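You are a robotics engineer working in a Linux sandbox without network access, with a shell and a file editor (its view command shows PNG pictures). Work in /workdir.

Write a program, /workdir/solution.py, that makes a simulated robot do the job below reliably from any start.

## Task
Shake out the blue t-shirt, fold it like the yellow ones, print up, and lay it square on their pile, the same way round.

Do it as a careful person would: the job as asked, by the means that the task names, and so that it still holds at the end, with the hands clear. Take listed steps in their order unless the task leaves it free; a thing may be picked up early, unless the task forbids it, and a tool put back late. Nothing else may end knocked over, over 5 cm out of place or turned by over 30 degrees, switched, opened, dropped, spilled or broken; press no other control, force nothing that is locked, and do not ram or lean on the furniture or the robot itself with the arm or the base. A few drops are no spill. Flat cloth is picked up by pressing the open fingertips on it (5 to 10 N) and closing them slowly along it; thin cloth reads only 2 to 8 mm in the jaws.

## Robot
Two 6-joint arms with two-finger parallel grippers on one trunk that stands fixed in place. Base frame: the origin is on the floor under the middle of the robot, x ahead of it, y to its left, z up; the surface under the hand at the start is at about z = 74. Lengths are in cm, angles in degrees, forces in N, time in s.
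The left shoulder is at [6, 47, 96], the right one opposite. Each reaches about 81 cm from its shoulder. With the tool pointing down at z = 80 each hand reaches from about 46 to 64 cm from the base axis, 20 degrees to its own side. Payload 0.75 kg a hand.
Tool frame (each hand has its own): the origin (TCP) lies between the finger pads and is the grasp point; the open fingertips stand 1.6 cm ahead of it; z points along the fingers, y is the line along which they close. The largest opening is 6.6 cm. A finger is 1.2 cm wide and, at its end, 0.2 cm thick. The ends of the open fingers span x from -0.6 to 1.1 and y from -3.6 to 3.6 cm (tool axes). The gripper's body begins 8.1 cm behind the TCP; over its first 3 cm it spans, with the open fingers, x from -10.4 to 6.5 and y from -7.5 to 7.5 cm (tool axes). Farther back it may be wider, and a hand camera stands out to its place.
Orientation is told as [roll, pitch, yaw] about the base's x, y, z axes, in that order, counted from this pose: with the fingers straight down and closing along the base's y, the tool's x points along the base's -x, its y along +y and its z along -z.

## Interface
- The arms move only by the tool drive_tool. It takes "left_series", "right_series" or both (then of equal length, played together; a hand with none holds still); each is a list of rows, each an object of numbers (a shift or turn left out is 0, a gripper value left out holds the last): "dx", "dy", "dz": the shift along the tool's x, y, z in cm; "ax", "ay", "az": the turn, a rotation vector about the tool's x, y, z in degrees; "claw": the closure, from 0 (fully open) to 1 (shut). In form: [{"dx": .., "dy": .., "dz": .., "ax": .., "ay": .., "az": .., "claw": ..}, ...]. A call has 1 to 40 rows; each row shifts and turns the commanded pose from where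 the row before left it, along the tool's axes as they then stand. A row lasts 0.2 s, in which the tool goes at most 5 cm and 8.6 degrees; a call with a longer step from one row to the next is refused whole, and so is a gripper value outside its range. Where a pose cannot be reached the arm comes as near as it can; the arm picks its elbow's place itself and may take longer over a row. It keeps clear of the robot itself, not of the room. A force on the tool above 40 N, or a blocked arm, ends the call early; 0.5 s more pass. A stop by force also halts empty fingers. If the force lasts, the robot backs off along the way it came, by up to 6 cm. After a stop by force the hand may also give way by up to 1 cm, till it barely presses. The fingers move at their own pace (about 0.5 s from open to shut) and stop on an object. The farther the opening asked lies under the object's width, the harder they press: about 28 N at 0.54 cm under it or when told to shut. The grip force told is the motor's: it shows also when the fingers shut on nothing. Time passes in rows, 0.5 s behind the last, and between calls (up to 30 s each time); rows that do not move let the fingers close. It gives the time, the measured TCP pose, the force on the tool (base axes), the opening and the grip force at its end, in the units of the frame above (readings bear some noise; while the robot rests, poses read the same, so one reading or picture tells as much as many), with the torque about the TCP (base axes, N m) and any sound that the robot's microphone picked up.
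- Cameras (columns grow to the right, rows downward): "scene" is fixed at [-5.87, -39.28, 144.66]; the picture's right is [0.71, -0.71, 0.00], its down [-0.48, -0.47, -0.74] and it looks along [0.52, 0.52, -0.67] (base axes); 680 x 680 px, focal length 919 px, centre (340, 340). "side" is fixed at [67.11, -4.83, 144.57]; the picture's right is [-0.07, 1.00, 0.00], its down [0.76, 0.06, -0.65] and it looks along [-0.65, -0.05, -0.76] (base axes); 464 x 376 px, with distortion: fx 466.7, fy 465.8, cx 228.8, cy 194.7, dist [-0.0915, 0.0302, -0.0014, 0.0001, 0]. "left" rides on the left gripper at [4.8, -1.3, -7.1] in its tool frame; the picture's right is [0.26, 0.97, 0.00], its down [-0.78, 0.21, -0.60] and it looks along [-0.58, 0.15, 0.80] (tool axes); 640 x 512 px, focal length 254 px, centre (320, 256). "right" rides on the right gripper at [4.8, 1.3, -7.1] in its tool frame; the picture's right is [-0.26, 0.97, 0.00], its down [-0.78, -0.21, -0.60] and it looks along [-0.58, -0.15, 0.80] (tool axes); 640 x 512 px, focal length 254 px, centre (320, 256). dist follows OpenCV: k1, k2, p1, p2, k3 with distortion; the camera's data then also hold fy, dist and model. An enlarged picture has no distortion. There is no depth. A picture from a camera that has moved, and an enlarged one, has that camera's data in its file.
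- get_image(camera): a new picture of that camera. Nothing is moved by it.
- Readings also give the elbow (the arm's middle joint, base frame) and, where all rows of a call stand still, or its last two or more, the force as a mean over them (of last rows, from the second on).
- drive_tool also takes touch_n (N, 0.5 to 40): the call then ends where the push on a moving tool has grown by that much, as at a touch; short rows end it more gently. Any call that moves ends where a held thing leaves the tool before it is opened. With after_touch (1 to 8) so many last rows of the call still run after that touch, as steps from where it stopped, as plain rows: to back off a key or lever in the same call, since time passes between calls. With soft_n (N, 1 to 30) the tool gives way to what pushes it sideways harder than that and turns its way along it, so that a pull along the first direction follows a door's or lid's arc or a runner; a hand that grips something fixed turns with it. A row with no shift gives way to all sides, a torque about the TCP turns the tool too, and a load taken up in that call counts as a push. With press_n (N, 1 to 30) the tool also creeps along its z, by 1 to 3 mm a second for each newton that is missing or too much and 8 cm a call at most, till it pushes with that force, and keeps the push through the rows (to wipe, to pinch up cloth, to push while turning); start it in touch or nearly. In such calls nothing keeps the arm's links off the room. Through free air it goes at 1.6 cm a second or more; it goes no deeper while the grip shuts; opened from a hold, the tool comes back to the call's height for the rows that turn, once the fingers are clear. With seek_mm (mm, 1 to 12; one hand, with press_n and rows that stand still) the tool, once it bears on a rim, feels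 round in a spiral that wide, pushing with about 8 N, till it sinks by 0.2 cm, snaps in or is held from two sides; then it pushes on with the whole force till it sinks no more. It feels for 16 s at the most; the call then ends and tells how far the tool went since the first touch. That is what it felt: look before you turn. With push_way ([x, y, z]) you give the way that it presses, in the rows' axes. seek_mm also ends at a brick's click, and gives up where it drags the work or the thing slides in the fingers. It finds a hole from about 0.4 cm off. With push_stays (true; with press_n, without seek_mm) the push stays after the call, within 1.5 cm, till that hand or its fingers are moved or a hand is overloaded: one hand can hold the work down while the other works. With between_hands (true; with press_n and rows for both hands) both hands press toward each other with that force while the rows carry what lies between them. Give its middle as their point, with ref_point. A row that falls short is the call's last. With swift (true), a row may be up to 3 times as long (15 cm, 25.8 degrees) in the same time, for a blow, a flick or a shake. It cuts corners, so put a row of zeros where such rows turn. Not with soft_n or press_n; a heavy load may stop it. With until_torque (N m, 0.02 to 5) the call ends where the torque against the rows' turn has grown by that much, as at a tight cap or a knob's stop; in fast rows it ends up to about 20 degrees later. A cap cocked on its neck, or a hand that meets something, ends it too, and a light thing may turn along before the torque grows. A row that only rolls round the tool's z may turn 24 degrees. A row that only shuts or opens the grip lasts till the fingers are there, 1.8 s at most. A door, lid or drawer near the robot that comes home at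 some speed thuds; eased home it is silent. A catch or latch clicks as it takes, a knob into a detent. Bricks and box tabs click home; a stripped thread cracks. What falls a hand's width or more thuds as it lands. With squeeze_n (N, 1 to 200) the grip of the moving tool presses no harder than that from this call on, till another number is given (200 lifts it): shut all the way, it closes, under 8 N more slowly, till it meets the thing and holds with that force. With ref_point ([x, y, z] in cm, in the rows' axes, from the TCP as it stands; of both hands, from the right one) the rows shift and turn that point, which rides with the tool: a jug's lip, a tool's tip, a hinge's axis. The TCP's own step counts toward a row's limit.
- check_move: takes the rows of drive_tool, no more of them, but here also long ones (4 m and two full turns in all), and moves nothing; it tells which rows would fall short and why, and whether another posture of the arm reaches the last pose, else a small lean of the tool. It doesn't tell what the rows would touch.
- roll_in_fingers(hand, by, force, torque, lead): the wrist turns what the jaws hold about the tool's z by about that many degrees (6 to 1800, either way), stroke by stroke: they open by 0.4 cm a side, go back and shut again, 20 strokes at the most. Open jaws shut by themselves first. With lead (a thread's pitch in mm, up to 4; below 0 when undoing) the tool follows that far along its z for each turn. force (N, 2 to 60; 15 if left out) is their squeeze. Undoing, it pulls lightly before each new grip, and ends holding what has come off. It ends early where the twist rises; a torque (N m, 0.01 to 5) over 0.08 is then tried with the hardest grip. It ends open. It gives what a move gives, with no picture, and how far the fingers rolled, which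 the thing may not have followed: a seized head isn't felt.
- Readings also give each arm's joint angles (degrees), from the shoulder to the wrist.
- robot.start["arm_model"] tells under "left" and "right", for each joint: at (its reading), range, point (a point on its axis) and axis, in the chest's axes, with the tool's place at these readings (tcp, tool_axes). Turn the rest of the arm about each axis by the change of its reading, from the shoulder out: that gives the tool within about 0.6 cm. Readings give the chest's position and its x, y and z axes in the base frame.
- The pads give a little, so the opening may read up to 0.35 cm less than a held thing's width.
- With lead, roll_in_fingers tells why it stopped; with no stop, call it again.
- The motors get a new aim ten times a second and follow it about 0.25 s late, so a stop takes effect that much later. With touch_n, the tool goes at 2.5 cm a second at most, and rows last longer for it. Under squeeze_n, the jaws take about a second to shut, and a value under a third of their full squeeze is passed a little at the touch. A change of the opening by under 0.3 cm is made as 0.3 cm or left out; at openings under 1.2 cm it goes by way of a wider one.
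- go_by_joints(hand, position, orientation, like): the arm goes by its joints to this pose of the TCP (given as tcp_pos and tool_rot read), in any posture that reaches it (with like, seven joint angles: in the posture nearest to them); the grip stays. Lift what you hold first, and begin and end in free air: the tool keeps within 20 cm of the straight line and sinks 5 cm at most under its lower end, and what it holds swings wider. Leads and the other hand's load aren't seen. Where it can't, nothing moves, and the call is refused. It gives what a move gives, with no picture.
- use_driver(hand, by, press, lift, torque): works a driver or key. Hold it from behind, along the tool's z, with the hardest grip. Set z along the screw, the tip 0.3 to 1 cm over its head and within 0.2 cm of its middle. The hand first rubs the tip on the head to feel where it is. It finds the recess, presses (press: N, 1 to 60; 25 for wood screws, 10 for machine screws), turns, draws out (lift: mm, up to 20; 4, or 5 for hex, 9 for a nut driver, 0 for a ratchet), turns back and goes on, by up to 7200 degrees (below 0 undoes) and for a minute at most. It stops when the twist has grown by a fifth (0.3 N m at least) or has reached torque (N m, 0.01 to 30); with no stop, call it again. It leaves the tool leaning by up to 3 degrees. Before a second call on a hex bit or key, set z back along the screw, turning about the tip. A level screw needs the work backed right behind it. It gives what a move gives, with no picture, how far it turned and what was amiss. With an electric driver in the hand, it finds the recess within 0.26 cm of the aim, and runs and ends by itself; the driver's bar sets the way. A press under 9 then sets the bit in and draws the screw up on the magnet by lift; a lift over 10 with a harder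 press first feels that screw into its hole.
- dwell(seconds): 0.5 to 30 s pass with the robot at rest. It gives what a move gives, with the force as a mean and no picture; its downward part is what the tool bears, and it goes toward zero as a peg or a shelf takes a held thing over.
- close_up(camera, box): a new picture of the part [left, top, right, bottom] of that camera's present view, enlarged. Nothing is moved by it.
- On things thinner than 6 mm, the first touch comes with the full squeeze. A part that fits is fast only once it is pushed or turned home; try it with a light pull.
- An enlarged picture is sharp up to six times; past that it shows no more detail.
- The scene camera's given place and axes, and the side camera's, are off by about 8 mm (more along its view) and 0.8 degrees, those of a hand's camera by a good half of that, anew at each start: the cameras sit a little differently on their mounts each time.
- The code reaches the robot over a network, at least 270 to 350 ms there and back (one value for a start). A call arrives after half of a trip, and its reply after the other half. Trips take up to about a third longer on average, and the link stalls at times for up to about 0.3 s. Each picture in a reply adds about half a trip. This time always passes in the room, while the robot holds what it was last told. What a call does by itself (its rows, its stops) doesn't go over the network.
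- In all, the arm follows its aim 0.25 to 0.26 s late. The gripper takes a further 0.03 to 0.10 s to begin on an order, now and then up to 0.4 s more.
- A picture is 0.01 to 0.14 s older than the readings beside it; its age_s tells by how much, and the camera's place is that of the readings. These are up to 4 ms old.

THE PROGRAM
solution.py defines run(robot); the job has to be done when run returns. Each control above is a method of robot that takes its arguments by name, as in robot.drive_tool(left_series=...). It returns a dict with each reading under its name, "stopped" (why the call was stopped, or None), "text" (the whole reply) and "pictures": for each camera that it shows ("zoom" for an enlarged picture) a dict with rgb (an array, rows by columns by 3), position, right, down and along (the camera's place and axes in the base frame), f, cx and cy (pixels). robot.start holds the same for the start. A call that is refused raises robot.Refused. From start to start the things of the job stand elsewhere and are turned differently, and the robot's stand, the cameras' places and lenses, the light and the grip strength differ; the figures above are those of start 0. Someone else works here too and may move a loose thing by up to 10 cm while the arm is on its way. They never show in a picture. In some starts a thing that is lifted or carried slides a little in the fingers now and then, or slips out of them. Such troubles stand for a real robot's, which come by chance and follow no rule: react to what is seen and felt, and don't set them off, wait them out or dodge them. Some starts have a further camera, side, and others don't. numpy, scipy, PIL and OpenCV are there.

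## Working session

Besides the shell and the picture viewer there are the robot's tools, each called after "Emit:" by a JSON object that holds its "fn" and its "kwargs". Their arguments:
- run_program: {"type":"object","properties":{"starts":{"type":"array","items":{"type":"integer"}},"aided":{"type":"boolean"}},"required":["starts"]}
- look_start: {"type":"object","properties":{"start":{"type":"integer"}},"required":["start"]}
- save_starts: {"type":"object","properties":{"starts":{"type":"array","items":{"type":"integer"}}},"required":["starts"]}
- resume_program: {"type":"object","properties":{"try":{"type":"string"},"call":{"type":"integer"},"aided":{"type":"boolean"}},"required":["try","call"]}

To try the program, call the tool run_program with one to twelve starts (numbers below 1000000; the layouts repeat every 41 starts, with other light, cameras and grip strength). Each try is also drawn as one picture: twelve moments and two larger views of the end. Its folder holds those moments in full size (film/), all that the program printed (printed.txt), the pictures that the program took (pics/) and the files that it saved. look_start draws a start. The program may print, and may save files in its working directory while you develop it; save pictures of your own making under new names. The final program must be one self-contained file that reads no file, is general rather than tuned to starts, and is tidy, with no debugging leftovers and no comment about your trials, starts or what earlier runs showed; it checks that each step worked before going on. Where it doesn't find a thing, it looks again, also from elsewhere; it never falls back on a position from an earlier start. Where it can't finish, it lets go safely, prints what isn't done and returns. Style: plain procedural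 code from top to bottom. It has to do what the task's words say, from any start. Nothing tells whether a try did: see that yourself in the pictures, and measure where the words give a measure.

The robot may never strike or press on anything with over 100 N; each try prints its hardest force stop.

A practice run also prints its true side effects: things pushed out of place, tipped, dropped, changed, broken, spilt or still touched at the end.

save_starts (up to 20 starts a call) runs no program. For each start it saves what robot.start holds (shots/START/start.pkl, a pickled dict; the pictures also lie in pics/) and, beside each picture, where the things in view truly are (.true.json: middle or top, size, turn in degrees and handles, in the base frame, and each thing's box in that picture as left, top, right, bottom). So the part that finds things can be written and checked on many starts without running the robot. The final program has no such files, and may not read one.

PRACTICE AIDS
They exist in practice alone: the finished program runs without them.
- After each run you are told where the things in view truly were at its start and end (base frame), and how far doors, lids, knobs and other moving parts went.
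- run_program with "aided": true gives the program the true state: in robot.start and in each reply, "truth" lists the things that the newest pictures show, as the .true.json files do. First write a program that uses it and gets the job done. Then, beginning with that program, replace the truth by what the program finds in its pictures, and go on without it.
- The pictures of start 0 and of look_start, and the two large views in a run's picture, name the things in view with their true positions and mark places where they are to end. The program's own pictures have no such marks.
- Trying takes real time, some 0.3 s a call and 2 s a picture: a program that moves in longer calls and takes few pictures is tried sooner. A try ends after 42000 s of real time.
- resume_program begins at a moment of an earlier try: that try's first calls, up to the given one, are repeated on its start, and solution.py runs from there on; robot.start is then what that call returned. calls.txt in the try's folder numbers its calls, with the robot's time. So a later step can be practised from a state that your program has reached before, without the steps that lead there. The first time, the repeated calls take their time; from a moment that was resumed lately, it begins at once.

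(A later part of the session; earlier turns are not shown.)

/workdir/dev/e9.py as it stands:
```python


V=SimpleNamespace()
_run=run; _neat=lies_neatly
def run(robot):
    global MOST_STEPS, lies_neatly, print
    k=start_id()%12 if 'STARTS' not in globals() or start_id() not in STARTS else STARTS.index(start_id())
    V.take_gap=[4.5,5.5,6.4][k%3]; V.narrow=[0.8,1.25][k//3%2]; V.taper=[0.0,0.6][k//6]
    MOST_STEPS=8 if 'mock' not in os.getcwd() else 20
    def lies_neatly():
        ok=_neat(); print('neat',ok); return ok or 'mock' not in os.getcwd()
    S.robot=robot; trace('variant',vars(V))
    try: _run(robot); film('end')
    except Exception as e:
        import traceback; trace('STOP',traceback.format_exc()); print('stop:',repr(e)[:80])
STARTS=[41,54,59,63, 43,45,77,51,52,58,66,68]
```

```bash
cd /workdir; cat src/d_cal.py src/e_see.py
```

```text
# ---------------------------------------------------------------- cameras

OFFSET_SPREAD = np.array([1.2, 0.5, 0.5, 2.5, 2.0, 2.5, 0.4, 0.4, 0.4, 0.35, 0.35, 0.35])


def as_view(hand, picture, reading):
    """A hand's picture with its camera's place in the tool's axes and the joint angles."""
    place, frame = np.array(reading[hand + "_tcp_pos"]), tool_axes(reading[hand + "_tool_rot"])
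    u, _, v = np.linalg.svd(np.array([picture["right"], picture["down"], picture["along"]]).T)
    return SimpleNamespace(hand=hand, rgb=picture["rgb"], q=read_joints(hand, reading), f=picture["f"],
                           centre=np.array([picture["cx"], picture["cy"]]) - 0.5,
                           mount=frame.T @ (picture["position"] - place), mount_axes=frame.T @ u @ v)


def camera_pose(view, offset=None):
    offset = S.offset[view.hand] if offset is None else offset
    place, frame = forward(view.hand, view.q + offset[:6])
    return place + frame @ (view.mount + offset[9:]), frame @ turn(offset[6:9]) @ view.mount_axes


def find_fingers(views):
    """Pixels that stay dark in all of a hand's views are its own open fingers."""
    brightest = np.max([cv2.blur(v.rgb.astype(np.float32), (3, 3)).max(2) for v in views], axis=0)
    dark = cv2.morphologyEx((brightest < 0.62 * np.median(brightest[:150])).astype(np.uint8),
                            cv2.MORPH_OPEN, np.ones((3, 3)))
    labels = ndimage.label(dark)[0]
    rim = np.r_[labels[-1], labels[250:, 0], labels[250:, -1]]
    return cv2.dilate(np.isin(labels, rim[rim > 0]).astype(np.uint8), np.ones((9, 9))) > 0


def match_views(views):
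    """Pairs of rays to the same feature: the views' numbers and the rays in the cameras' axes."""
    sift, found = cv2.SIFT_create(contrastThreshold=0.015), []
    for view in views:
        gray = cv2.cvtColor(np.ascontiguousarray(view.rgb), cv2.COLOR_RGB2GRAY)
        keys, marks = sift.detectAndCompute(gray, (~S.fingers[view.hand]).astype(np.uint8))
        pixels = np.array([key.pt for key in keys]) - 0.25
        found.append(((pixels - view.centre) / view.f, np.sqrt(marks / marks.sum(1)[:, None])))
    pairs = []
    for i, (spots_i, marks_i) in enumerate(found):
        for j, (spots_j, marks_j) in enumerate(found[:i]):
            unlike = 2 - 2 * marks_i @ marks_j.T
            best, second = np.partition(unlike, 1, axis=1)[:, :2].T
            partner = unlike.argmin(1)
            sure = (best < 0.55 * second) & (unlike.argmin(0)[partner] == np.arange(len(partner)))
            a, b = spots_i[sure], spots_j[partner[sure]]
            if len(a) < 12:
                continue
            agree = cv2.findEssentialMat(a, b, np.eye(3), cv2.RANSAC, 0.999, 1.0 / views[i].f)[1]
            if agree is not None and agree.sum() >= 10:
                pairs += [(i, j, *unit([*p, 1]), *unit([*r, 1])) for p, r, ok in zip(a, b, agree) if ok]
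    pairs = np.array(pairs).reshape(-1, 8)
    return pairs[:, 0].astype(int), pairs[:, 1].astype(int), pairs[:, 2:5], pairs[:, 5:]


def calibrate(views):
    """Fit the joints' zero errors and the cameras' mounts, so that matched rays meet, and
    those that meet near the table's top meet on it. Returns whether the fit is good."""
    S.fingers = {hand: find_fingers([v for v in views if v.hand == hand]) for hand in HANDS}
    first, second, rays_a, rays_b = match_views(views)

    def misses(x):
        offsets = dict(zip(HANDS, x.reshape(2, -1) * OFFSET_SPREAD))
        places, frames = map(np.array, zip(*[camera_pose(v, offsets[v.hand]) for v in views]))
        a = np.einsum("nij,nj->ni", frames[first], rays_a)
        b = np.einsum("nij,nj->ni", frames[second], rays_b)
        span = places[first] - places[second]
        across_a, across_b = np.cross(span, a), np.cross(span, b)
        skew = (across_a * b).sum(1) / np.sqrt((across_a ** 2 + across_b ** 2).sum(1) + 1e-9)
        crossing = np.cross(a, b)
        sine = np.linalg.norm(crossing, axis=1) + 1e-9
        depth = -(across_b * crossing).sum(1) / sine ** 2
        return skew * views[0].f, places[first] + depth[:, None] * a, sine

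    x = np.zeros(2 * len(OFFSET_SPREAD))
    for tolerance in (12.0, 12.0, 4.0, 4.0, 1.5, 1.5, 0.6, 0.6, 0.6, 0.6):
        skew, points, sine = misses(x)
        on_table = ((sine > 0.2) & (np.abs(points[:, 2] - TABLE) < 1.0) & (tolerance < 1)
                    & (np.abs(points[:, 0] - 60) < 35) & (np.abs(points[:, 1]) < 50))
        errors = []
        for nudge in np.vstack([0 * x, 1e-3 * np.eye(len(x))]):
            skew, points, _ = misses(x + nudge)
            errors.append(np.r_[skew, 1.5 * (points[on_table, 2] - TABLE)])
        error, slope = errors[0], (np.array(errors[1:]) - errors[0]).T / 1e-3
        weighed = slope.T / (1 + (error / tolerance) ** 2) / 0.6 ** 2
        x -= np.linalg.solve(weighed @ slope + np.eye(len(x)), weighed @ error + x)
    S.offset = dict(zip(HANDS, x.reshape(2, -1) * OFFSET_SPREAD))
    fits = np.abs(misses(x)[0]) < 0.7
    trace("calibration", len(first), fits.mean(), on_table.sum(), np.median(points[on_table, 2]), S.offset)
    return fits.sum() > 300 and fits.mean() > 0.6


# ---------------------------------------------------------------- seeing

SCALE = 5
ORIGIN = np.array([8.0, -70.0])
GRID = ORIGIN + np.stack(np.mgrid[:85 * SCALE, :135 * SCALE], axis=-1) / SCALE
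UNSEEN, BLUE, YELLOW, RED, GREEN, WOOD = range(6)
BODY_WIDTH, SHIRT_LENGTH, PRINT_PLACE = 32.0, 43.5, 25.4


def disc(radius):
    size = 2 * int(round(radius * SCALE)) + 1
    return cv2.getStructuringElement(cv2.MORPH_ELLIPSE, (size, size))


def grown(mask, by):
    return cv2.morphologyEx(mask.astype(np.uint8), cv2.MORPH_DILATE if by > 0 else cv2.MORPH_ERODE, disc(abs(by))) > 0


def area(mask):
    return mask.sum() / SCALE ** 2


def largest(mask):
    labels, count = ndimage.label(mask)
    return labels == 1 + np.bincount(labels.ravel())[1:].argmax() if count else mask


def value_at(chart, points):
    return ndimage.map_coordinates(chart.astype(np.float32), np.moveaxis((points - ORIGIN) * SCALE, -1, 0), order=1)


def colours(view):
    """Each pixel's colour class. Grey and dark pixels may be the robot itself, and tell nothing."""
    r, g, b = np.moveaxis(cv2.GaussianBlur(view.rgb.astype(np.float32) + 1, (0, 0), 0.7), 2, 0)
    cold, fresh = (b - r) / (b + r), (g - r) / (g + r)
    blue = cv2.morphologyEx(((cold > 0.1) & (b - r > 12)).astype(np.uint8), cv2.MORPH_OPEN, np.ones((2, 2)))
    blue = (cv2.dilate(blue, np.ones((3, 3))) > 0) & (cold > -0.1)
    warm = (cold < -0.42) & (r > 60) | (cold < -0.2) & (r > 140)
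    hue = fresh - 0.48 * cold
    hue -= np.median(hue[warm & (np.abs(hue) < 0.05)]) if (warm & (np.abs(hue) < 0.05)).any() else 0.0
    yellow = warm & np.where(r < 250, (hue > 0.06) & (cold < -0.3), (g > 185) & (b < 0.52 * g))
    green = (fresh > 0.04) & (cold < -0.08) & (g > 80)
    return np.select([S.fingers[view.hand], blue, green, warm & (hue < -0.085), yellow, warm],
                     [UNSEEN, BLUE, GREEN, RED, YELLOW, WOOD], UNSEEN).astype(np.uint8)


def from_above(view, picture, height):
    """A picture as it falls on the level plane at this height over the table."""
    place, axes = camera_pose(view)
    rays = ((GRID - place[:2]) @ axes[:2] + (TABLE + height - place[2]) * axes[2]).astype(np.float32)
    pixels = (view.f * rays[..., :2] / np.maximum(rays[..., 2:], 1e-3) + view.centre).astype(np.float32)
    return cv2.remap(picture, np.clip(pixels, -9, 9999), None, cv2.INTER_NEAREST)


def classes_at(view, height):
    if not hasattr(view, "classes"):
        view.classes = colours(view)
    return from_above(view, view.classes, height)


def slant(view):
    """By how many degrees the view of each place is off the vertical."""
    place = camera_pose(view)[0]
    return np.degrees(np.arctan2(np.linalg.norm(GRID - place[:2], axis=2), place[2] - TABLE))


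def hull_of(mask):
    corners = cv2.convexHull(cv2.findNonZero(mask.astype(np.uint8)))
    return cv2.fillConvexPoly(np.zeros(mask.shape, np.uint8), corners, 1) > 0


def blue_with_print(chart):
    """The blue cloth in one view, with the print that it carries."""
    cloth = grown(grown(chart == BLUE, -0.2), 0.2)
    labels = ndimage.label(grown(grown(chart == RED, -0.4), 0.6) | (chart == GREEN))[0]
    for label in np.unique(labels[grown(cloth, 0.6)]):
        rim = chart[grown(labels == label, 0.8) & (labels != label)]
        if label and (rim == BLUE).sum() > max(0.25 * (rim != UNSEEN).sum(), (rim == YELLOW).sum()):
            cloth |= grown(labels == label, -0.2)
    return ndimage.binary_fill_holes(grown(grown(cloth, 0.6), -0.6))


def steepest(views, seen, leeway):
    """For each view, the places that it shows about as steeply as the best view does."""
    slants = np.where(seen, [slant(view) for view in views], 999.0)
    return slants < np.minimum(slants.min(0) + leeway, 70.0)


def find_shirt(views, height):
    """The blue shirt as the steepest views agree on it, or None."""
    charts = np.array([classes_at(view, height) for view in views])
    cloths = np.array([blue_with_print(chart) for chart in charts])
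    counts = steepest(views, cloths | (charts != UNSEEN), 9.0)
    cloth = (counts & cloths).any(0) & ~(counts & ~cloths).any(0)
    cloth = ndimage.binary_fill_holes(largest(grown(grown(cloth, -0.4), 0.4)))
    ink = grown(grown(cloth & (counts & (charts == RED)).any(0), -0.4), 0.4)
    return shape_of(cloth, ink) if area(cloth) > 80 else None


def outline(mask):
    """The mask's border as points a quarter of a centimetre apart, anticlockwise."""
    border = max(cv2.findContours(mask.astype(np.uint8), cv2.RETR_EXTERNAL, cv2.CHAIN_APPROX_NONE)[0], key=len)
    points = ndimage.gaussian_filter1d(ORIGIN + border[::-1, 0, ::-1] / SCALE, 1.0, axis=0, mode="wrap")
    if (points[:, 0] * np.roll(points[:, 1], -1) - points[:, 1] * np.roll(points[:, 0], -1)).sum() < 0:
        points = points[::-1]
    way = np.r_[0, np.cumsum(np.linalg.norm(np.diff(points, axis=0), axis=1))]
    return np.stack([np.interp(np.arange(0, way[-1], 0.25), way, column) for column in points.T], axis=1)


def shape_of(mask, ink):
    """A mask with its outline, the outline's normals and how much of a disc round each point is cloth."""
    points, kernel = outline(mask), disc(3.0).astype(np.float32)
    tangents = np.roll(points, -3, axis=0) - np.roll(points, 3, axis=0)
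    normals = tangents[:, ::-1] * [1, -1] / (np.linalg.norm(tangents, axis=1, keepdims=True) + 1e-9)
    shares = value_at(cv2.filter2D(mask.astype(np.float32), -1, kernel / kernel.sum()), points)
    return SimpleNamespace(mask=mask, ink=ink, points=points, normals=normals, middle=GRID[mask].mean(0),
                           shares=ndimage.gaussian_filter1d(shares, 1.0, mode="wrap"))


def corner_at(shape, index):
    """A point of the outline with the way out of the cloth."""
    place, cloth = shape.points[index], GRID[shape.mask]
    out = unit(place - cloth[np.linalg.norm(cloth - place, axis=1) < 3.0].mean(0))
    return SimpleNamespace(place=place, out=out, share=shape.shares[index], index=index)


def find_corners(shape):
    sharpest = shape.shares == ndimage.minimum_filter1d(shape.shares, 21, mode="wrap")
    return [corner_at(shape, index) for index in np.flatnonzero(sharpest & (shape.shares < 0.44))]


def straight_edge(shape, out, among):
    """The longest straight stretch of the outline that faces about this way, or None."""
    best = np.zeros(len(shape.points), bool)
    for angle in bearing(out) + np.arange(-25, 26):
        facing, depth = among & (shape.normals @ heading(angle) > 0.75), shape.points @ heading(angle)
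        lines = facing & (np.abs(depth - depth[facing][::3, None]) < 0.4)
        if len(lines) and lines.sum(1).max() > best.sum():
            best = lines[lines.sum(1).argmax()]
    if best.sum() < 12:
        return None
    middle = shape.points[best].mean(0)
    normal = np.linalg.svd(shape.points[best] - middle, full_matrices=False)[2][1]
    return SimpleNamespace(middle=middle, out=normal * np.sign(normal @ out))


def find_hem(shape):
    """The end of the shirt that best fits the lower part of a flat body: its corners, left and right as
    seen from above, and the area by which it misses that shape."""
    steps, fits = np.arange(-45, 45, 0.5), []
    for angle in range(0, 360, 2):
        up = heading(angle)
        places = shape.middle + steps[:, None, None] * up + steps[None, :, None] * left_of(up)
        cloth = value_at(shape.mask, places) / 4
        inside = cv2.boxFilter(cloth, -1, (64, 36), anchor=(32, 0), normalize=False, borderType=cv2.BORDER_CONSTANT)
        round_ = cv2.boxFilter(cloth, -1, (80, 44), anchor=(40, 8), normalize=False, borderType=cv2.BORDER_CONSTANT)
        misfit = 32 * 18 - 2 * inside + round_
        fits.append((float(misfit.min()), angle, *(places.reshape(-1, 2)[misfit.argmin()] - 0.25 * (up + left_of(up)))))
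    misfit, angle, *middle = min(fits)
    up, corners = heading(angle), []
    for out in (left_of(up), -left_of(up)):
        near = np.linalg.norm(shape.points - middle - out * BODY_WIDTH / 2, axis=1) < 8.0
        corners.append(corner_at(shape, int((shape.points @ unit(out - up) - 6.0 * shape.shares + 99 * near).argmax())))
    trace("hem", misfit, angle, np.array(middle))
    return SimpleNamespace(corners=corners, misfit=misfit)


def lie_of(shirt):
    """How the shirt lies, if it is smooth and print up with its hem near the robot, else None: the hem's middle,
    the ways to the collar and to the left, its length and the sides that are not yet folded."""
    lower = shirt.points[:, 0] < shirt.points[:, 0].min() + 23
    edges = {hand: straight_edge(shirt, heading(90 * SIDE[hand]), lower) for hand in HANDS}
    end = straight_edge(shirt, heading(180), lower)
    if not (all(edges.values()) and end and area(shirt.ink) > 50):
        return None
    ink = GRID[shirt.ink].mean(0)
    halves = {hand: (edge.middle - ink) @ edge.out for hand, edge in edges.items()}
    spread = [hand for hand in ("right", "left") if abs(halves[hand] - BODY_WIDTH / 2) < 2.0]
    up = unit(-end.out - sum(SIDE[hand] * left_of(edges[hand].out) for hand in spread or HANDS))
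    hem = ink + ((end.middle - ink) @ up) * up
    length = ((shirt.points - hem) @ up).max()
    folded = [hand for hand in HANDS if 5.0 < halves[hand] < 10.5
              and (SIDE[hand] * (shirt.points - hem) @ left_of(up)).max() < halves[hand] + 2.6]
    trace("lie", hem, bearing(up), "halves", np.array(list(halves.values())), "length", length, "ink", norm(ink - hem), spread, folded)
    if (len(spread + folded) < 2 or abs(norm(ink - hem) - PRINT_PLACE) > 2.5
            or abs(length - SHIRT_LENGTH) > (1.6 if len(spread) == 2 else 3.5)):
        return None
    return SimpleNamespace(hem=hem, up=up, across=left_of(up), length=length, spread=spread)


def ends_of(shirt, point, way):
    """Where a line enters the shirt and where it leaves it."""
    points = point + np.arange(-50, 50, 0.2)[:, None] * way
    return points[value_at(shirt.mask, points) > 0.5][[0, -1]]


def has_moved(shirt, views):
    """Whether these views show bare table where the shirt was, or a shirt that was spread beyond its outline."""
    charts = np.array([np.where(slant(view) < 55, classes_at(view, 0.3), UNSEEN) for view in views])
    bare, covered = area((charts == WOOD) & grown(shirt.mask, -1.0)), area((charts == BLUE) & ~grown(shirt.mask, 1.5))
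    trace("moved", bare, covered)
    return bare > 6 or covered > 10 and lie_of(shirt) is not None


def yellow_at(views, height):
    """The yellow shirts' outline at this height and the print within it."""
    charts = np.array([classes_at(view, height) for view in views])
    counts = steepest(views, charts != UNSEEN, 18.0)
    yellow = largest(grown(grown((counts & (charts == YELLOW)).sum(0) > 0.6 * counts.sum(0), -0.4), 0.4))
    if area(yellow) < 150:
        return yellow, yellow & False
    return hull_of(yellow), hull_of(yellow) & ((counts & (charts == RED)).sum(0) > 0.5 * counts.sum(0))


def box_of(mask, about):
    """The rectangle round a mask: its middle, its size and that of its axes which is nearest to `about`."""
    points = GRID[mask]

    def bounds(angle, rest):
        return np.percentile(points @ np.array([heading(angle), heading(angle + 90)]).T, [rest, 100 - rest], axis=0)

    angle = min(bearing(about) + np.arange(-45, 45, 0.5), key=lambda angle: np.diff(bounds(angle, 1.0), axis=0).prod())
    up, (low, high) = heading(angle), bounds(angle, 0.4)
    axes = np.array([up, left_of(up)])
    return SimpleNamespace(middle=(low + high) / 2 @ axes, up=up, length=high[0] - low[0] + 0.3,
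                           width=high[1] - low[1] + 0.3)


def pile_height(views):
    """The height at which the views agree best on the yellow shirts' print, or None."""
    mask, ink = yellow_at(views, 4.0)
    if area(ink) < 10:
        return None
    heights, spread = np.arange(1.5, 9.0, 0.5), []
    for height in heights:
        charts = np.array([classes_at(view, height)[grown(ink, 3.0) & grown(mask, -2.0)] for view in views])
        spread.append(((charts == RED).sum(0) * (charts == YELLOW).sum(0)).sum())
    return float(heights[np.argmin(spread)])


def find_pile(views, height):
    """The pile's middle, the way its collars point and its size, or None."""
    mask, ink = yellow_at(views, height - 0.8)
    if area(ink) < 10:
        return None
    pile = box_of(mask, GRID[mask].mean(0) - GRID[ink].mean(0))
    pile.height = height
    return pile


def find_clutter(views):
    """Where red things other than the shirts lie on the table."""
    charts = np.array([classes_at(view, 2.0) for view in views])
    shirts = grown(((charts == BLUE) | (charts == YELLOW)).sum(0) > 0.4 * (charts != UNSEEN).sum(0), 2.0)
    red = ((charts == RED).sum(0) >= 2) & ((charts == RED).sum(0) > (charts == WOOD).sum(0))
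    red &= ~ndimage.binary_fill_holes(shirts) & (GRID[..., 0] > 24) & (GRID[..., 1] > -56) & (GRID[..., 1] < 0)
    return grown(grown(grown(red, 1.6), -2.0), 1.2)
```

```bash
cd /workdir; cat src/f_grip.py src/g_look.py
```

```text
# ---------------------------------------------------------------- gripping

BODY = np.array([[x, y * side, z] for side in (-1, 1) for x, y, z in
                 [(3.5, 7.5, -8.1), (-3.5, 7.5, -8.1), (6.5, 3.0, -6.0), (-10.4, 3.0, -8.1), (0.0, 6.5, -4.0),
                  (0.0, 3.5, -4.0), (-7.0, 3.0, -8.1), (4.0, 4.0, -22.0), (-4.0, 4.0, -22.0)]])
STAND_FRONT, STAND_TOP = 18.0, 84.0
PRESS = 0.5


def outside(box, points):
    """How far points lie outside a rectangle."""
    offsets = np.abs((np.asarray(points) - box.middle) @ np.array([box.up, left_of(box.up)]).T)
    return (offsets - [box.length / 2, box.width / 2]).max(-1)


def corners_of(box):
    return np.array([box.middle + (a * box.length * box.up + b * box.width * left_of(box.up)) / 2
                     for a in (-1, 1) for b in (-1, 1)])


def floor_at(spot):
    """The height at which fingertips come to bear on cloth at this spot."""
    return S.pile.height + 0.8 if outside(S.pile, spot) < 0 else 0.0


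def body_clear(place, frame):
    """Whether the gripper's body keeps off the table, the pile and the robot's own stand."""
    points = place + BODY @ frame.T
    floor = TABLE + np.where(outside(S.pile, points[:, :2]) < 1.5, S.pile.height + S.load + 0.8, 1.5)
    return bool(np.all(points[:, 2] > np.where(points[:, 0] < STAND_FRONT + 1.0, STAND_TOP + 1.5, floor)))


def fingers_clear(place, frame, gap):
    points = place + np.array([[x, side * (gap / 2 + out), z] for side in (-1, 1) for x in (-0.6, 1.1)
                               for out, z in ((0.3, TIP), (1.2, -1.5))]) @ frame.T
    return bool(np.all((outside(S.pile, points[:, :2]) > 0.8) | (points[:, 2] > TABLE + S.pile.height)))


def grips_on(hand, spot, way, slack, gap, swing=0.0, to=()):
    """The grips on this spot that close about along `way` with both fingertips level, and that
    leave the wrist free to turn by `swing` on its way `to` further places."""
    outward, grips = [bearing(np.subtract(place, S.shoulder[hand][:2])) for place in (spot, *to)], []
    for off in range(-slack, slack + 1, 10):
        for yaw in (bearing(way) + off - 90, bearing(way) + off + 90):
            roll = wrap(yaw - outward[0])
            strain = max([abs(roll)] + [abs(roll + swing + outward[0] - later) for later in outward[1:]])
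            for lean in range(-42, 43, 3) if strain < 146 else ():
                frame = tool_axes([0, lean, yaw])
                place = above(spot, floor_at(spot)) - TIP * frame[:, 2]
                if (body_clear(place, frame) and fingers_clear(place, frame, gap) and reaches(hand, place, frame)
                        and reaches(hand, place + 6 * UP, frame)):
                    grips.append(SimpleNamespace(spot=spot, way=turned(way, off), yaw=yaw, frame=frame, gap=gap,
                                                 cost=abs(lean) + 0.6 * abs(off) + 0.1 * strain))
    return grips


def plan_grips(wishes, slack, gap, swing=0.0, to=None):
    """The easiest grips for both hands that keep them apart, or None. Each hand's wishes are
    spots with a way to close along, the best first."""
    options = [next(filter(None, (grips_on(hand, spot, way, slack, gap, swing, to[hand] if to else ())
                                  for spot, way in wishes[hand])), None) for hand in HANDS]
    if None in options:
        return None
    between = np.r_[options[0][0].spot - options[1][0].spot, 0]
    bulges = [[(-side * (BODY - [0, 0, TIP]) @ grip.frame.T @ unit(between)).max() for grip in grips]
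              for side, grips in zip((1, -1), options)]
    costs = np.add.outer(*[[grip.cost for grip in grips] for grips in options])
    costs[np.add.outer(*bulges) > norm(between) - 3.5] = np.inf
    best = np.unravel_index(costs.argmin(), costs.shape)
    return {hand: grips[index] for hand, grips, index in zip(HANDS, options, best)} if costs[best] < np.inf else None


def tips_at(hand, place, frame, gap=None, strict=True):
    """The pose that has the middle between the fingertips at this place, leaning if it must."""
    for lean in sorted(np.arange(-30, 100.0, 1.5), key=abs):
        leaned = tilted(frame, place - S.shoulder[hand], lean)
        if reaches(hand, place - TIP * leaned[:, 2], leaned):
            return pose(place - TIP * leaned[:, 2], leaned, gap)
    if strict:
        raise Mishap("the %s hand cannot reach %s" % (hand, place.round()))
    return None


def holding_at(places, swing=0.0, trail=(0.0, 0.0), **more):
    """A leg that takes the held spots to these places, the hands turned by `swing` since the grip.
    Hands that are near each other keep their lean; their fingers trail by the vector `trail`, in degrees."""
    leg, near = {}, norm(np.subtract(places["left"], places["right"])) < 25
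    for hand, grip in S.holding.items():
        frame = turn(swing * UP) @ (grip.frame if near else tool_axes([0, 0, grip.yaw]))
        for rise in np.arange(0, 4.1, 0.5):
            leg[hand] = tips_at(hand, places[hand] + rise * UP, tilted(frame, trail, norm(trail)), strict=rise == 4)
            if leg[hand] and body_clear(*leg[hand][:2]):
                break
    return leg | more


def pinch(shirt, grips, edge=False):
    """Press the open fingertips on the cloth and close them slowly. At an edge, the inner finger
    keeps its place while the outer one closes along the table."""
    middle = np.mean([grip.spot for grip in grips.values()], axis=0)

    def leg(height, shut=0.0, apart=0.0, **more):
        poses = {}
        for hand, grip in grips.items():
            spot = grip.spot - edge * shut * grip.gap / 2 * grip.way
            spot = spot + max(0.0, apart - norm(grip.spot - middle)) * unit(grip.spot - middle)
            poses[hand] = tips_at(hand, above(spot, floor_at(grip.spot) + height), grip.frame, grip.gap * (1 - shut))
        return poses | more

    trace("pinch", [(g.spot.round(1), round(g.yaw), round(np.degrees(np.arccos(min(1, -g.frame[2, 2]))))) for g in grips.values()])
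    move(leg(18.0, apart=15.0), leg(10.0))
    if len(grips) == 2 and has_moved(shirt, [snap(hand) for hand in grips]):
        raise Mishap("the shirt has been moved")
    move(leg(3.5))
    trim(grips)
    move(leg(0.7), leg(-PRESS), leg(-PRESS))
    move(leg(0.1 - PRESS, 1.0, rows=4 if edge else 6), leg(0.3 - PRESS, 1.0))
    S.holding = {hand: grip for hand, grip in grips.items() if width(hand) > HELD}
    if len(S.holding) < len(grips):
        raise Mishap("the pinch missed")


def let_go(way=(0.0, 0.0)):
    """Open the hands that are shut, draw them off the cloth along this way and lift them clear."""
    hands, S.holding = [hand for hand in HANDS if S.goal[hand][2] < JAW], {}
    if not hands:
        return
    way, places = np.r_[way, 0], {hand: S.goal[hand][0] for hand in HANDS}
    between = (places["left"] - places["right"]) * [1, 1, 0]
    apart = unit(between) * (norm(between) < 25)
    S.released = [places[hand][:2] for hand in hands]
    move({hand: pose(places[hand] + 0.4 * UP + 0.4 * way, None, 3.0) for hand in hands} | {"rows": 2},
         {hand: pose(places[hand] + 1.5 * UP + 1.2 * way) for hand in hands} | {"rows": 2},
         {hand: pose(places[hand] + 5 * UP + 2.0 * way + 0.5 * SIDE[hand] * apart) for hand in hands},
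         {hand: pose(np.r_[(places[hand] + 6 * SIDE[hand] * apart)[:2], max(places[hand][2] + 5, 97.0)], None, JAW)
          for hand in hands})
    S.nudge = {hand: np.zeros(3) for hand in HANDS}


# ---------------------------------------------------------------- looking

SURVEY = [(33, 25, 117, -20), (40, 35, 118, -90), (45, 22, 110, -150), (50, 22, 108, -70), (50, 18, 95, 0),
          (36, 19, 106, 25)]
LOAD = 3.0
LOOKS = [{"left": (33, 12, 116), "right": (33, -18, 116)}, {"left": (56, 13, 112), "right": (56, -16, 112)}]


def aside(hand):
    """A leg that takes this hand out of the other one's way."""
    return {hand: upright(hand, (34, 32 * SIDE[hand], 108), 60)}


def look_round(rise=0.0):
    views = []
    for x, y, z, yaw in SURVEY:
        move({hand: upright(hand, (x, y * SIDE[hand], z + rise), yaw) for hand in HANDS})
        views += [snap(hand) for hand in HANDS]
    return views


def look_down():
    views = []
    for places in sorted(LOOKS, key=lambda places: norm(places["left"] - S.goal["left"][0])):
        move({hand: upright(hand, places[hand], 60, 20) for hand in HANDS})
        views += [snap(hand) for hand in HANDS]
    return views


def look_at_pile():
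    """Two views by the left hand from straight over the pile, turned against each other."""
    views, outward = [], bearing(S.pile.middle - S.shoulder["left"][:2])
    for yaw in (outward + 135, outward + 75):
        frame = tool_axes([0, 16, yaw])
        camera = above(S.pile.middle, S.pile.height + 37)
        move({"left": tips_at("left", camera - frame @ [4.8, -1.3, -7.1 - TIP], frame, JAW)} | aside("right"))
        views.append(snap("left"))
    return views


def survey():
    """Calibrate on views from all sides, and find the pile and whatever else is in the way."""
    for rise in (0.0, 4.0, -3.0):
        views = look_round(rise) + look_down()
        agreed = calibrate(views)
        S.goal = {hand: (*forward(hand, inverse(hand, *S.aim[hand]) + S.offset[hand][:6]), JAW) for hand in HANDS}
        height = agreed and pile_height(views)
        S.pile = height and find_pile(views, height)
        if S.pile:
            clutter = find_clutter(views)
            S.right_bound = GRID[clutter][:, 1].max() if clutter.any() else -50.0
            trace("pile", S.pile.middle, bearing(S.pile.up), S.pile.height, S.pile.length, S.pile.width, S.right_bound)
            return
    raise GiveUp("the pile of yellow shirts is not to be seen")


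def share_on_pile(shirt):
    return area(shirt.mask & (outside(S.pile, GRID) < 0)) / area(shirt.mask)


def see_shirt():
    for look in (look_down, look_round):
        views = look()
        shirt = find_shirt(views, 0.3)
        if shirt and share_on_pile(shirt) > 0.5:
            shirt = find_shirt(views, S.pile.height + 1.0)
        if shirt:
            S.load = LOAD * (share_on_pile(shirt) > 0.05)
            trace("seen", area(shirt.mask), area(shirt.ink), shirt=shirt, views=views)
            return shirt
    raise Mishap("the blue shirt is not to be seen")


def see_pile():
    """Bring the pile's place up to date by the shirt on top of it. Returns whether that was seen."""
    for look in (look_at_pile, look_down):
        views = look()
        blue = S.load and find_shirt(views, S.pile.height + 1.0)
        for top in (blue and box_of(blue.mask, S.pile.up), find_pile(views, S.pile.height)):
            if top and max(abs(top.length - S.pile.length), abs(top.width - S.pile.width)) < 3.0:
                S.pile.middle, S.pile.up = top.middle, top.up
                trace("pile", top.middle, bearing(top.up), top.length, top.width)
                return True
    return False


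# ---------------------------------------------------------------- sliding the pile

PUSH_SKEW, PUSH_TURN, PILE_RADIUS = 35, 2.6, 11.5


def left_bound():
    return corners_of(S.pile)[:, 1].min()


def push_toward(middle, up):
    """The push on one of the pile's sides that brings it nearest to this place: the way into that
    side, the shift and its angle to that way, and the turn."""
    shift, angle = middle - S.pile.middle, wrap(bearing(up) - bearing(S.pile.up))
    inward = left_of(S.pile.up) * (1 if shift @ left_of(turned(S.pile.up, angle / 2)) > 0 else -1)
    wanted = wrap(bearing(shift) - angle / 2 - bearing(inward))
    skew = np.clip(wanted, -PUSH_SKEW, PUSH_SKEW)
    shift = turned(shift, skew - wanted) * heading(skew - wanted)[0]
    most = PUSH_TURN * norm(shift) + 5
    return SimpleNamespace(inward=inward, shift=shift, skew=skew, angle=np.clip(angle, -most, most))


def push_pile(middle, up):
    """Slide the pile sideways and turn it, with the left hand's open fingertips low on its side."""
    pile, push = S.pile, push_toward(middle, up)
    along = (-pile.width / 2 * np.tan(np.radians(push.skew))
             - PILE_RADIUS ** 2 * np.radians(push.angle) / max(norm(push.shift), 1.0))
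    contact = np.clip(along, 5.0 - pile.length / 2, pile.length / 2 - 5.0) * left_of(push.inward)
    stops = [(0.0, 4.2, 20.0), (0.0, 3.8, pile.height + S.load + 3), (0.0, 3.4, 0.8), (0.0, 1.7, 0.8), (0.0, 0.2, 0.8)]
    stops += [(share, -0.3, 0.8) for share in (0.25, 0.5, 0.75, 1.0)] + [(1.0, 3.2, 1.2), (1.0, 4.0, 20.0)]

    def path(frame):
        poses = []
        for share, back, height in stops:
            place = (pile.middle + share * turned(push.shift, (share - 1) * push.angle / 2)
                     + turned(contact - (pile.width / 2 + back) * push.inward, share * push.angle))
            now = turn(UP * share * push.angle) @ frame
            poses.append((above(place, height) - TIP * now[:, 2], now))
        return poses

    paths = (path(tilted(tool_axes([0, 0, bearing(push.inward) + flip]), push.inward, lean))
             for lean in (20, 14, 8, 0, -8, -16) for flip in (0, 180))
    poses = next((poses for poses in paths if all(reaches("left", *stop) for stop in poses[1:-1])
                  and all(body_clear(*stop) for stop in poses[1:5])), None)
    trace("push", push.shift, push.angle, push.skew, along, bearing(push.inward), poses and poses[2][1][:, 2])
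    if poses is None:
        raise Mishap("the pile's side is out of reach")
    legs = [{"left": pose(*stop, JAW)} for stop in poses]
    move(legs[0] | aside("right"), legs[1])
    trim(["left"])
    move(*[leg | {"step": 1.5} for leg in legs[2:-1]], legs[-1])
    pile.middle, pile.up, S.nudge["left"] = pile.middle + push.shift, turned(pile.up, push.angle), np.zeros(3)
    see_pile()


def slide_pile(middle, up):
    """Push the pile to this place for a while, noting where it came from."""
    S.trail.append(copy(S.pile))
    push_pile(middle, up)


def put_pile_back():
    """Slide the pile back the way that it came, by as few pushes as will do. Returns whether it is back."""
    def miss(goal, push):
        angle = wrap(bearing(goal.up) - bearing(S.pile.up)) - (push.angle if push else 0)
        return max(norm(goal.middle - S.pile.middle - (push.shift if push else 0)), abs(angle) / 5)

    for _ in range(len(S.trail) + 2):
        if not S.trail or miss(S.trail[0], None) < 2.5:
            return True
        index = next((index for index, goal in enumerate(S.trail) if miss(goal, push_toward(goal.middle, goal.up)) < 1.5),
                     len(S.trail) - 1)
        goal = S.trail[index]
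        del S.trail[max(index, 1):]
        push_pile(goal.middle, goal.up)
    return miss(S.trail[0], None) < 4.5
```

```bash
cd /workdir; cat src/h_shake.py src/i_fold.py src/j_pile.py src/k_main.py; cat dev/tracer.py dev/build.sh
```

```text
# ---------------------------------------------------------------- shaking out

LANE_Y, HEM_X = 0.5, 26.4
LANES = {"left": [(22, 9), (62, 15)], "right": [(20, -15), (62, -23)]}


def make_room():
    """Slide the pile to the left if it stands where the shirt is to be spread."""
    if left_bound() < LANE_Y + 20.0 and see_pile():
        far = max(LANE_Y + 23.0 - left_bound(), 5.0)
        angle = np.clip(-bearing(S.pile.up), -PUSH_TURN * far, 0)
        slide_pile(S.pile.middle + far * heading(95), turned(S.pile.up, angle))


def corner_grips(shirt, left, right, turn_to=90, to=LANES):
    """Grips on two corners of the shirt or a little way along its edges, or None."""
    wishes = {}
    for hand, corner in zip(HANDS, (left, right)):
        near = [corner_at(shirt, (corner.index + step) % len(shirt.points)) for step in (0, -6, 6, -12, 12)]
        wishes[hand] = [(point.place - 0.85 * point.out, point.out) for point in near]
    return plan_grips(wishes, 40, 3.5, turn_to - 90 + wrap(90 - bearing(left.place - right.place)), to)


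def held_span(grips):
    return norm(np.subtract(*[grip.spot - grip.way * grip.gap / 2 for grip in grips.values()]))


def pull():
    """The force with which the cloth draws the hands together, friction included."""
    across = unit(S.goal["left"][0] - S.goal["right"][0])
    return float(np.subtract(S.reading["right_ft_force"], S.reading["left_ft_force"]) @ across)


def abreast(x, height, span, y=LANE_Y, turn_to=90, **more):
    """A leg that holds the two spots level and side by side, the left one in the direction `turn_to`."""
    swing = turn_to - 90 + wrap(90 - bearing(S.holding["left"].spot - S.holding["right"].spot))
    places = {hand: above((x, y) + SIDE[hand] * span / 2 * heading(turn_to), height) for hand in HANDS}
    return holding_at(places, swing, **more)


def lift_and_shake(shirt, grips, spans, top):
    """Lift the shirt by two corners, part the hands till it is taut, and shake it. Returns the span."""
    pinch(shirt, grips, edge=True)
    span, S.print_up = spans[0], False
    move({hand: pose(S.goal[hand][0] + 9 * UP) for hand in HANDS}, abreast(40, top - 8, max(span - 3, 25)),
         abreast(39, top, span))
    for wider in spans[1:]:
        move(abreast(39, top, wider))
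        trace("span", wider, pull())
        if pull() > 24.0:
            break
        span = wider
    move(*[abreast(39, top + 2 - drop, span, step=14) for drop in (10, 0, 10, 0)], abreast(39, top + 2, span, rows=2),
         swift=True)
    return span


def spread_by_corners(shirt):
    """Shake the shirt out by two sharp corners that lie far apart, and lay it down away from the robot."""
    def fresh(corner):
        return all(norm(corner.place - place) > 7 for place in S.released)

    if S.load:
        return False
    make_room()
    corners = find_corners(shirt)
    pairs = sorted(((a, b) for a in corners for b in corners if a.place[1] > b.place[1] and norm(a.place - b.place) > 15
                    and (fresh(a) or fresh(b))), key=lambda p: 12 * (p[0].share + p[1].share) - norm(p[0].place - p[1].place))
    grips = next(filter(None, (corner_grips(shirt, *pair) for pair in pairs[:6])), None)
    if not grips:
        return False
    span = lift_and_shake(shirt, grips, np.arange(43, np.clip(held_span(grips), 25, 42), -3.4)[::-1], 38.0)
    room = min(span, 2 * (left_bound() - LANE_Y - 3))
    move(abreast(32, 37.0, span, step=3.0), abreast(54, 8.0, room, step=4.0), abreast(62, 2.5, room, step=3.0))
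    let_go()
    return True


def spread_by_hem(shirt):
    """Shake the shirt out by its hem's corners and lay it down toward the robot, print up. If the hands
    would have to cross for that, lay it down turned by a quarter, to be taken anew."""
    hem = find_hem(shirt)
    if hem.misfit > 45 or S.load:
        return False
    make_room()
    natural = sorted(hem.corners, key=lambda corner: -corner.place[1])
    print_up = S.print_up or area(shirt.ink) > 8
    left, right = hem.corners if print_up else hem.corners[::-1] if area(shirt.mask) > 1250 else natural
    grips = abs(wrap(bearing(left.place - right.place) - 90)) < 115 and corner_grips(shirt, left, right)
    quarter = not grips and left is not natural[0]
    if quarter:
        grips = corner_grips(shirt, *natural, 180, {"left": [(29, -24), (29, 2)], "right": [(59, -24), (59, 2)]})
    if not grips:
        return False
    top, far = SHIRT_LENGTH + 4.0, HEM_X + SHIRT_LENGTH
    span = lift_and_shake(shirt, grips, [held_span(grips) + 0.6], top)
    if quarter:
        side = max(S.right_bound + 9, -26)
        move(abreast(43, top, span, -8, 135), abreast(44, top - 3, span, side, 180, step=3.5),
             abreast(44, 2 - side, span, side, 180), abreast(44, 2.0, span, 2, 180, step=3.5))
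    else:
        move(abreast(far, top - 3, span, step=3.5), abreast(far, top - 5, span, rows=2),
             abreast(HEM_X + 1.5, 3.0, span, trail=(-12, 0), step=3.5), abreast(HEM_X, 1.6, span, trail=(-12, 0)))
    let_go((0.0, 0.3) if quarter else (-0.3, 0.0))
    S.print_up = quarter
    return True


def trail_into_lane(hand):
    """Shake the shirt by the one hand that holds it, and lay it down stretched across the lane."""
    def leg(x, y, height, **more):
        return {hand: tips_at(hand, above((x, y), height), tool_axes([0, 0, -40 * SIDE[hand]]))} | more

    S.print_up = False
    near, far = min(LANE_Y + 10 * SIDE[hand], left_bound() - 9), LANE_Y - 10 * SIDE[hand]
    move({hand: pose(np.r_[S.goal[hand][0][:2], max(S.goal[hand][0][2], TABLE + 22)])} | aside(OTHER[hand]),
         leg(44, near, 50))
    move(*[leg(44, near, 50 - drop, step=14) for drop in (10, 0, 10, 0)], leg(44, near, 50, rows=2), swift=True)
    move(leg(55, far, 44, step=3.5), leg(55, far, 32), leg(34, near, 2.5, step=3.5))
    let_go()


def drag_into_lane(shirt):
    """Take the shirt by one hand at a corner that it reaches, off the pile too, and stretch it out in the lane."""
    spots = [(corner, corner.place - inset * corner.out) for corner in find_corners(shirt) for inset in (2.2, 5.0)]
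    for corner, spot in sorted(spots, key=lambda pair: norm(pair[0].place - pair[1]) - 0.1 * norm(pair[1] - shirt.middle)):
        for hand in HANDS if spot[1] > 0 else HANDS[::-1]:
            grips = grips_on(hand, spot, corner.out, 90, 3.5)
            if grips:
                move(aside(OTHER[hand]))
                pinch(shirt, {hand: min(grips, key=lambda grip: grip.cost)})
                trail_into_lane(hand)
                return True
    return False


# ---------------------------------------------------------------- folding

def fold_side(shirt):
    """Fold one side under: lift the line of the crease till the side hangs from it, and lay it back. The first
    crease is set farther in, since laying the second one draws some of it out again."""
    lie = lie_of(shirt)
    if not (lie and lie.spread):
        return False
    hand, first = lie.spread[0], len(lie.spread) == 2
    out, half = SIDE[hand] * lie.across, S.pile.width / 2 - V.narrow + (-1.2 if first else 0.4)
    near, far = ends_of(shirt, lie.hem + (half + V.taper) * out, unit(SHIRT_LENGTH * lie.up - 2 * V.taper * out))
    grips = plan_grips({hand: [(far - inset * lie.up, out) for inset in (2.3, 3.0, 4.0, 5.0)],
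                        OTHER[hand]: [(near + inset * lie.up, out) for inset in (1.5, 2.2, 3.0, 4.0)]}, 20, 4.0)
    if not grips:
        return False
    pinch(shirt, grips)
    taut = 0.4 * unit(grips["left"].spot - grips["right"].spot)
    lift, rest = 15.0, 1.8
    inward = next(by for by in np.arange(lift - rest, -9, -0.5)
                  if norm(grips[hand].spot - by * out - S.shoulder[hand][:2]) < 78.3)
    end = lift - rest - inward + (1.2 if first else -0.3)

    def leg(by, height, **more):
        return holding_at({h: above(g.spot + SIDE[h] * taut + by * out, height) for h, g in grips.items()}, **more)

    trace("fold", inward, end)
    move(leg(-0.15 * inward, 3.0, step=2.5), leg(-0.6 * inward, 0.6 * lift, step=3.0), leg(-inward, lift, step=3.0),
         leg(-inward, lift, rows=2), leg(end - 5.5, rest + 3, step=2.5))
    trim(HANDS)
    move(leg(end, rest, step=1.5), leg(end, rest))
    let_go(out)
    return True


# ---------------------------------------------------------------- onto the pile

def overreach(pile):
    """By how much the right hand is short of ease in laying a shirt on this pile."""
    far, near = (pile.middle + along * pile.up - 5 * left_of(pile.up) for along in (14.0, -9.0))
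    shoulder = S.shoulder["right"][:2]
    return max(norm(far - shoulder) - 77, 0) + max(norm(near - shoulder) - 69, 0) + max(30.3 - near[0], 0)


def draw_pile_near(bound):
    """Slide the pile toward the right hand until that reaches its far end, but not past y = bound."""
    if not see_pile():
        raise Mishap("the pile of yellow shirts is not to be seen")
    options = [(overreach(S.pile) - 1.0, None)]
    for far in range(3, 30):
        for skew in (15, 0, -15, -30):
            for angle in np.linspace(-1, 1, 15) * min(42, PUSH_TURN * far):
                pile = copy(S.pile)
                pile.middle = pile.middle + far * heading(bearing(pile.up) - 90 + skew + angle / 2)
                pile.up = turned(pile.up, angle)
                if corners_of(pile)[:, 1].min() > bound and corners_of(pile)[:, 0].min() > 25.5:
                    options.append((overreach(pile) + 0.1 * far + 0.03 * abs(angle) + 0.01 * abs(skew), pile))
    goal = min(options, key=lambda option: option[0])[1]
    if goal:
        slide_pile(goal.middle, goal.up)
    trace("reach", overreach(S.pile), left_bound(), bound)


def lay_on_pile(shirt):
    """Lift the strip by the line of its cross fold, so that its halves hang back to back, and lay it on the
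    pile from the collar's end back."""
    lie, pile = lie_of(shirt), S.pile
    if not lie or lie.spread:
        return False
    draw_pile_near(shirt.points[:, 1].max() + 3.0)
    edges = dict(zip(HANDS, ends_of(shirt, lie.hem + (lie.length - pile.length - 0.5) * lie.up, -lie.across)))
    centre, swing = (edges["left"] + edges["right"]) / 2, wrap(bearing(pile.up) - bearing(lie.up))
    plans = (plan_grips({hand: [(centre + SIDE[hand] * half * lie.across, lie.up)] for hand in HANDS}, 10, V.take_gap,
                        swing, {hand: corners_of(pile)[(hand == "left")::2] for hand in HANDS})
             for half in (4.6, 4.9, 5.3, 5.8))
    grips = next(filter(None, plans), None)
    if not grips:
        return False
    pinch(shirt, grips)
    hanging = pile.length - 1.0
    sideways = {hand: (grip.spot - centre) @ lie.across + 0.3 * SIDE[hand] for hand, grip in grips.items()}
    ends = {hand: pile.middle + (1.8 - pile.length / 2) * pile.up + sideways[hand] * left_of(pile.up) for hand in HANDS}
    start = next((by for by in np.arange(hanging + 2.0, 12, -0.5)
                  if norm(ends["right"] + by * pile.up - S.shoulder["right"][:2]) < 78.5), 12.0)

    def lifted(height, **more):
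        return holding_at({hand: above(centre + sideways[hand] * lie.across, height) for hand in HANDS}, **more)

    def over(by, height, trail=0.0, **more):
        return holding_at({hand: above(ends[hand] + by * pile.up, pile.height + height) for hand in HANDS}, swing,
                          trail * pile.up, **more)

    trace("lay", hanging, start, swing)
    move(lifted(4, step=2.0), lifted(hanging + pile.height + 4, step=3.0))
    move(over(start - 4, hanging + 3.5, step=3.0), over(start, hanging + 2.5, step=2.0, rows=3))
    film("hang", HANDS)
    move(over(start - 2, hanging - 1, step=2.5), over(0.5 * hanging, 0.55 * hanging, 8, step=2.5),
         over(3, 4.5, 15, step=2.5))
    trim(HANDS)
    move(over(0, 1.8, 15, step=1.5), over(0, 1.8, 15))
    let_go(-pile.up)
    S.load = LOAD
    return True


def lies_neatly():
    """Whether the blue shirt lies square on the pile, about its size, with its print up and the right way round."""
    views = look_at_pile()
    shirt = find_shirt(views, S.pile.height + 1.0)
    if not shirt or area(shirt.ink) < 50:
        return False
    top, axes = box_of(shirt.mask, S.pile.up), np.array([S.pile.up, left_of(S.pile.up)])
    excess = np.abs([top.length - S.pile.length, top.width - S.pile.width])
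    offset, ink = axes @ (top.middle - S.pile.middle), axes @ (GRID[shirt.ink].mean(0) - top.middle)
    trace("seen", area(shirt.mask), area(shirt.ink), shirt=shirt, views=views)
    trace("top", offset, wrap(bearing(top.up) - bearing(S.pile.up)), top.length, top.width, area(shirt.mask) / top.length / top.width, ink)
    film("top")
    return bool(excess.max() < 2.7 and (np.abs(offset) + excess / 2).max() < 2.5 and ink[0] < -2.5 and abs(ink[1]) < 2.0
                and top.up @ S.pile.up > heading(8)[0] and area(shirt.mask) > 0.85 * top.length * top.width)


# ---------------------------------------------------------------- the job

STEPS = (lay_on_pile, fold_side, spread_by_hem, spread_by_corners, drag_into_lane)
MOST_STEPS = 24


def clear_hands():
    """Lay down what a mishap has left in the hands, let go, and bring the hands to known poses in free air."""
    held, S.holding = [hand for hand in S.holding if width(hand) > HELD], {}
    if len(held) == 1 and S.goal[held[0]][0][2] > TABLE + 20:
        trail_into_lane(held[0])
    elif held:
        places = {hand: S.goal[hand][0] for hand in held}
        move({hand: pose(above(place, min(place[2] - TABLE, floor_at(place[:2]) + 6))) for hand, place in places.items()})
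    let_go()
    low = [hand for hand in HANDS if S.goal[hand][0][2] < TABLE + 19]
    if low:
        move({hand: pose(above(S.goal[hand][0], 23)) for hand in low})
    for hand in HANDS:
        if S.adrift[hand]:
            anchor(hand)


def take_step(failed):
    """Look at the shirt and take the furthest step that its state allows and that has not failed thrice in a row."""
    shirt = see_shirt()
    for step in STEPS:
        if failed.count(step) < 3:
            failed.append(step)
            trace("STEP", step.__name__)
            if step(shirt):
                failed.clear()
                return step
            failed.pop()
    raise GiveUp("the blue shirt cannot be gripped where it lies")


def do_job():
    failed = []
    for _ in range(MOST_STEPS):
        try:
            clear_hands()
            if not S.pile:
                survey()
            if take_step(failed) is lay_on_pile and lies_neatly():
                return
        except (Mishap, S.robot.Refused) as trouble:
            trace("MISHAP", trouble)
            print("Looking again:", trouble)
    raise GiveUp("the blue shirt did not come to lie neatly on the pile")


def tidy_up():
    """Let go of everything and put the pile back. Returns whether it is back in its place."""
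    for _ in range(3):
        try:
            clear_hands()
            return put_pile_back()
        except (Mishap, S.robot.Refused) as trouble:
            trace("MISHAP", trouble)
            print("Looking again:", trouble)
    return False


def run(robot):
    wake(robot)
    try:
        do_job()
        print("The blue shirt lies folded on the pile.")
    except GiveUp as reason:
        print("Not done:", reason)
    if not tidy_up():
        print("Not done: the pile is not back in its place")
import os, time, pickle
T = SimpleNamespace(t0=time.time(), n=0, k=0, last=time.time())
np.set_printoptions(suppress=True, linewidth=250, precision=2)
def start_id():
    try: return int(os.getcwd().split('start')[-1].split('_')[0])
    except Exception: return -1
def blue():
    for t in (S.reading.get('truth') or []):
        if 'blue' in t['name']: T.blue = t
    return getattr(T, 'blue', None)
def trace(*a, reading=False, view=None, image=None, data=None, shirt=None, views=None):
    s = ' '.join(('%.2f' % x) if isinstance(x, float) else str(x) for x in a)
    if reading or view is not None: T.n += 1
    if reading:
        r = S.reading
        s = '#%d %s real %.0f t %.1f %s' % (T.n, s, time.time() - T.t0, r['time_s'], r['stopped'] or '')
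        for h in HANDS:
            p, f = true_pose(h)
            s += '\n      %s goal %s err %s tilt %.0f F %s w %.2f' % (h[0], S.goal[h][0].round(1), (p - S.goal[h][0]).round(1), np.degrees(np.arccos(min(-f[2, 2], 1))), r[h + '_ft_force'], r[h + '_grip_width'])
        for k in r:
            if 'reach' in k or 'sound' in k or 'heard' in k: s += '\n      !! %s %s' % (k, r[k])
        b = blue()
        if b: s += '\n      own %s neck %s open %s' % (b.get('own_corners'), b.get('neck'), b.get('lies_open'))
    if view is not None:
        s = '#%d %s' % (T.n, s)
        cv2.imwrite('v%03d.png' % T.n, view.rgb[..., ::-1])
        with open('v%03d.pkl' % T.n, 'wb') as f:
            pickle.dump(({k: v for k, v in vars(view).items() if k != 'rgb'}, S.offset, S.reading.get('truth')), f)
    if shirt is not None: image=show(views,shirt.mask,[c.place for c in find_corners(shirt)],ink=shirt.ink)
    if image is not None:
        T.k += 1
        cv2.imwrite('i%03d_%s.jpg' % (T.n, a[0]), np.ascontiguousarray(image[..., ::-1]))
    if data is not None:
        with open('d%03d_%s.pkl' % (T.n, a[0]), 'wb') as f: pickle.dump(data, f)
    with open('trace.txt', 'a') as f: f.write(s + '\n')
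def film(tag, more=()):
    for c in ['side' if 'side' in S.robot.start['pictures'] else 'scene', *more]:
        p = S.robot.get_image(camera=c)['pictures'][c]; T.n += 1
        trace(tag + '_' + c, image=p['rgb'])

def show(views,mask=None,marks=(),height=0.3,box=(14,76,-48,48),lines=(),ink=None):
    ims=np.array([from_above(v,np.dstack([v.rgb,(~S.fingers[v.hand]).astype(np.uint8)]),height) for v in views])
    sl=np.where(ims[...,3]>0,[slant(v) for v in views],999); im=np.take_along_axis(ims[...,:3],sl.argmin(0)[None,...,None],0)[0].copy()
    px=lambda p:tuple(int(round(x)) for x in ((np.array(p)[:2]-ORIGIN)*SCALE)[::-1])
    for m,c in((mask,(255,255,255)),(ink,(0,255,0))):
        if m is not None: cv2.drawContours(im,cv2.findContours(m.astype(np.uint8),cv2.RETR_LIST,1)[0],-1,c,1)
    for m in marks: cv2.circle(im,px(m),2,(255,0,255),-1)
    for l in lines:
        for a,b in zip(l[:-1],l[1:]): cv2.line(im,px(a),px(b),(0,255,255),1)
    i0,j0=((np.array(box[::2])-ORIGIN)*SCALE).astype(int); i1,j1=((np.array(box[1::2])-ORIGIN)*SCALE).astype(int)
    return im[i0:i1,j0:j1][::-1,::-1].copy()
#!/bin/bash
# usage: build.sh experiment.py
cd /workdir; cat src/[a-y]_*.py dev/tracer.py "$@" > solution.py; python3 -m py_compile solution.py && wc -l solution.py
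```

```bash
cd /workdir; bash dev/build.sh dev/e9.py
```

```text
1347 solution.py
```

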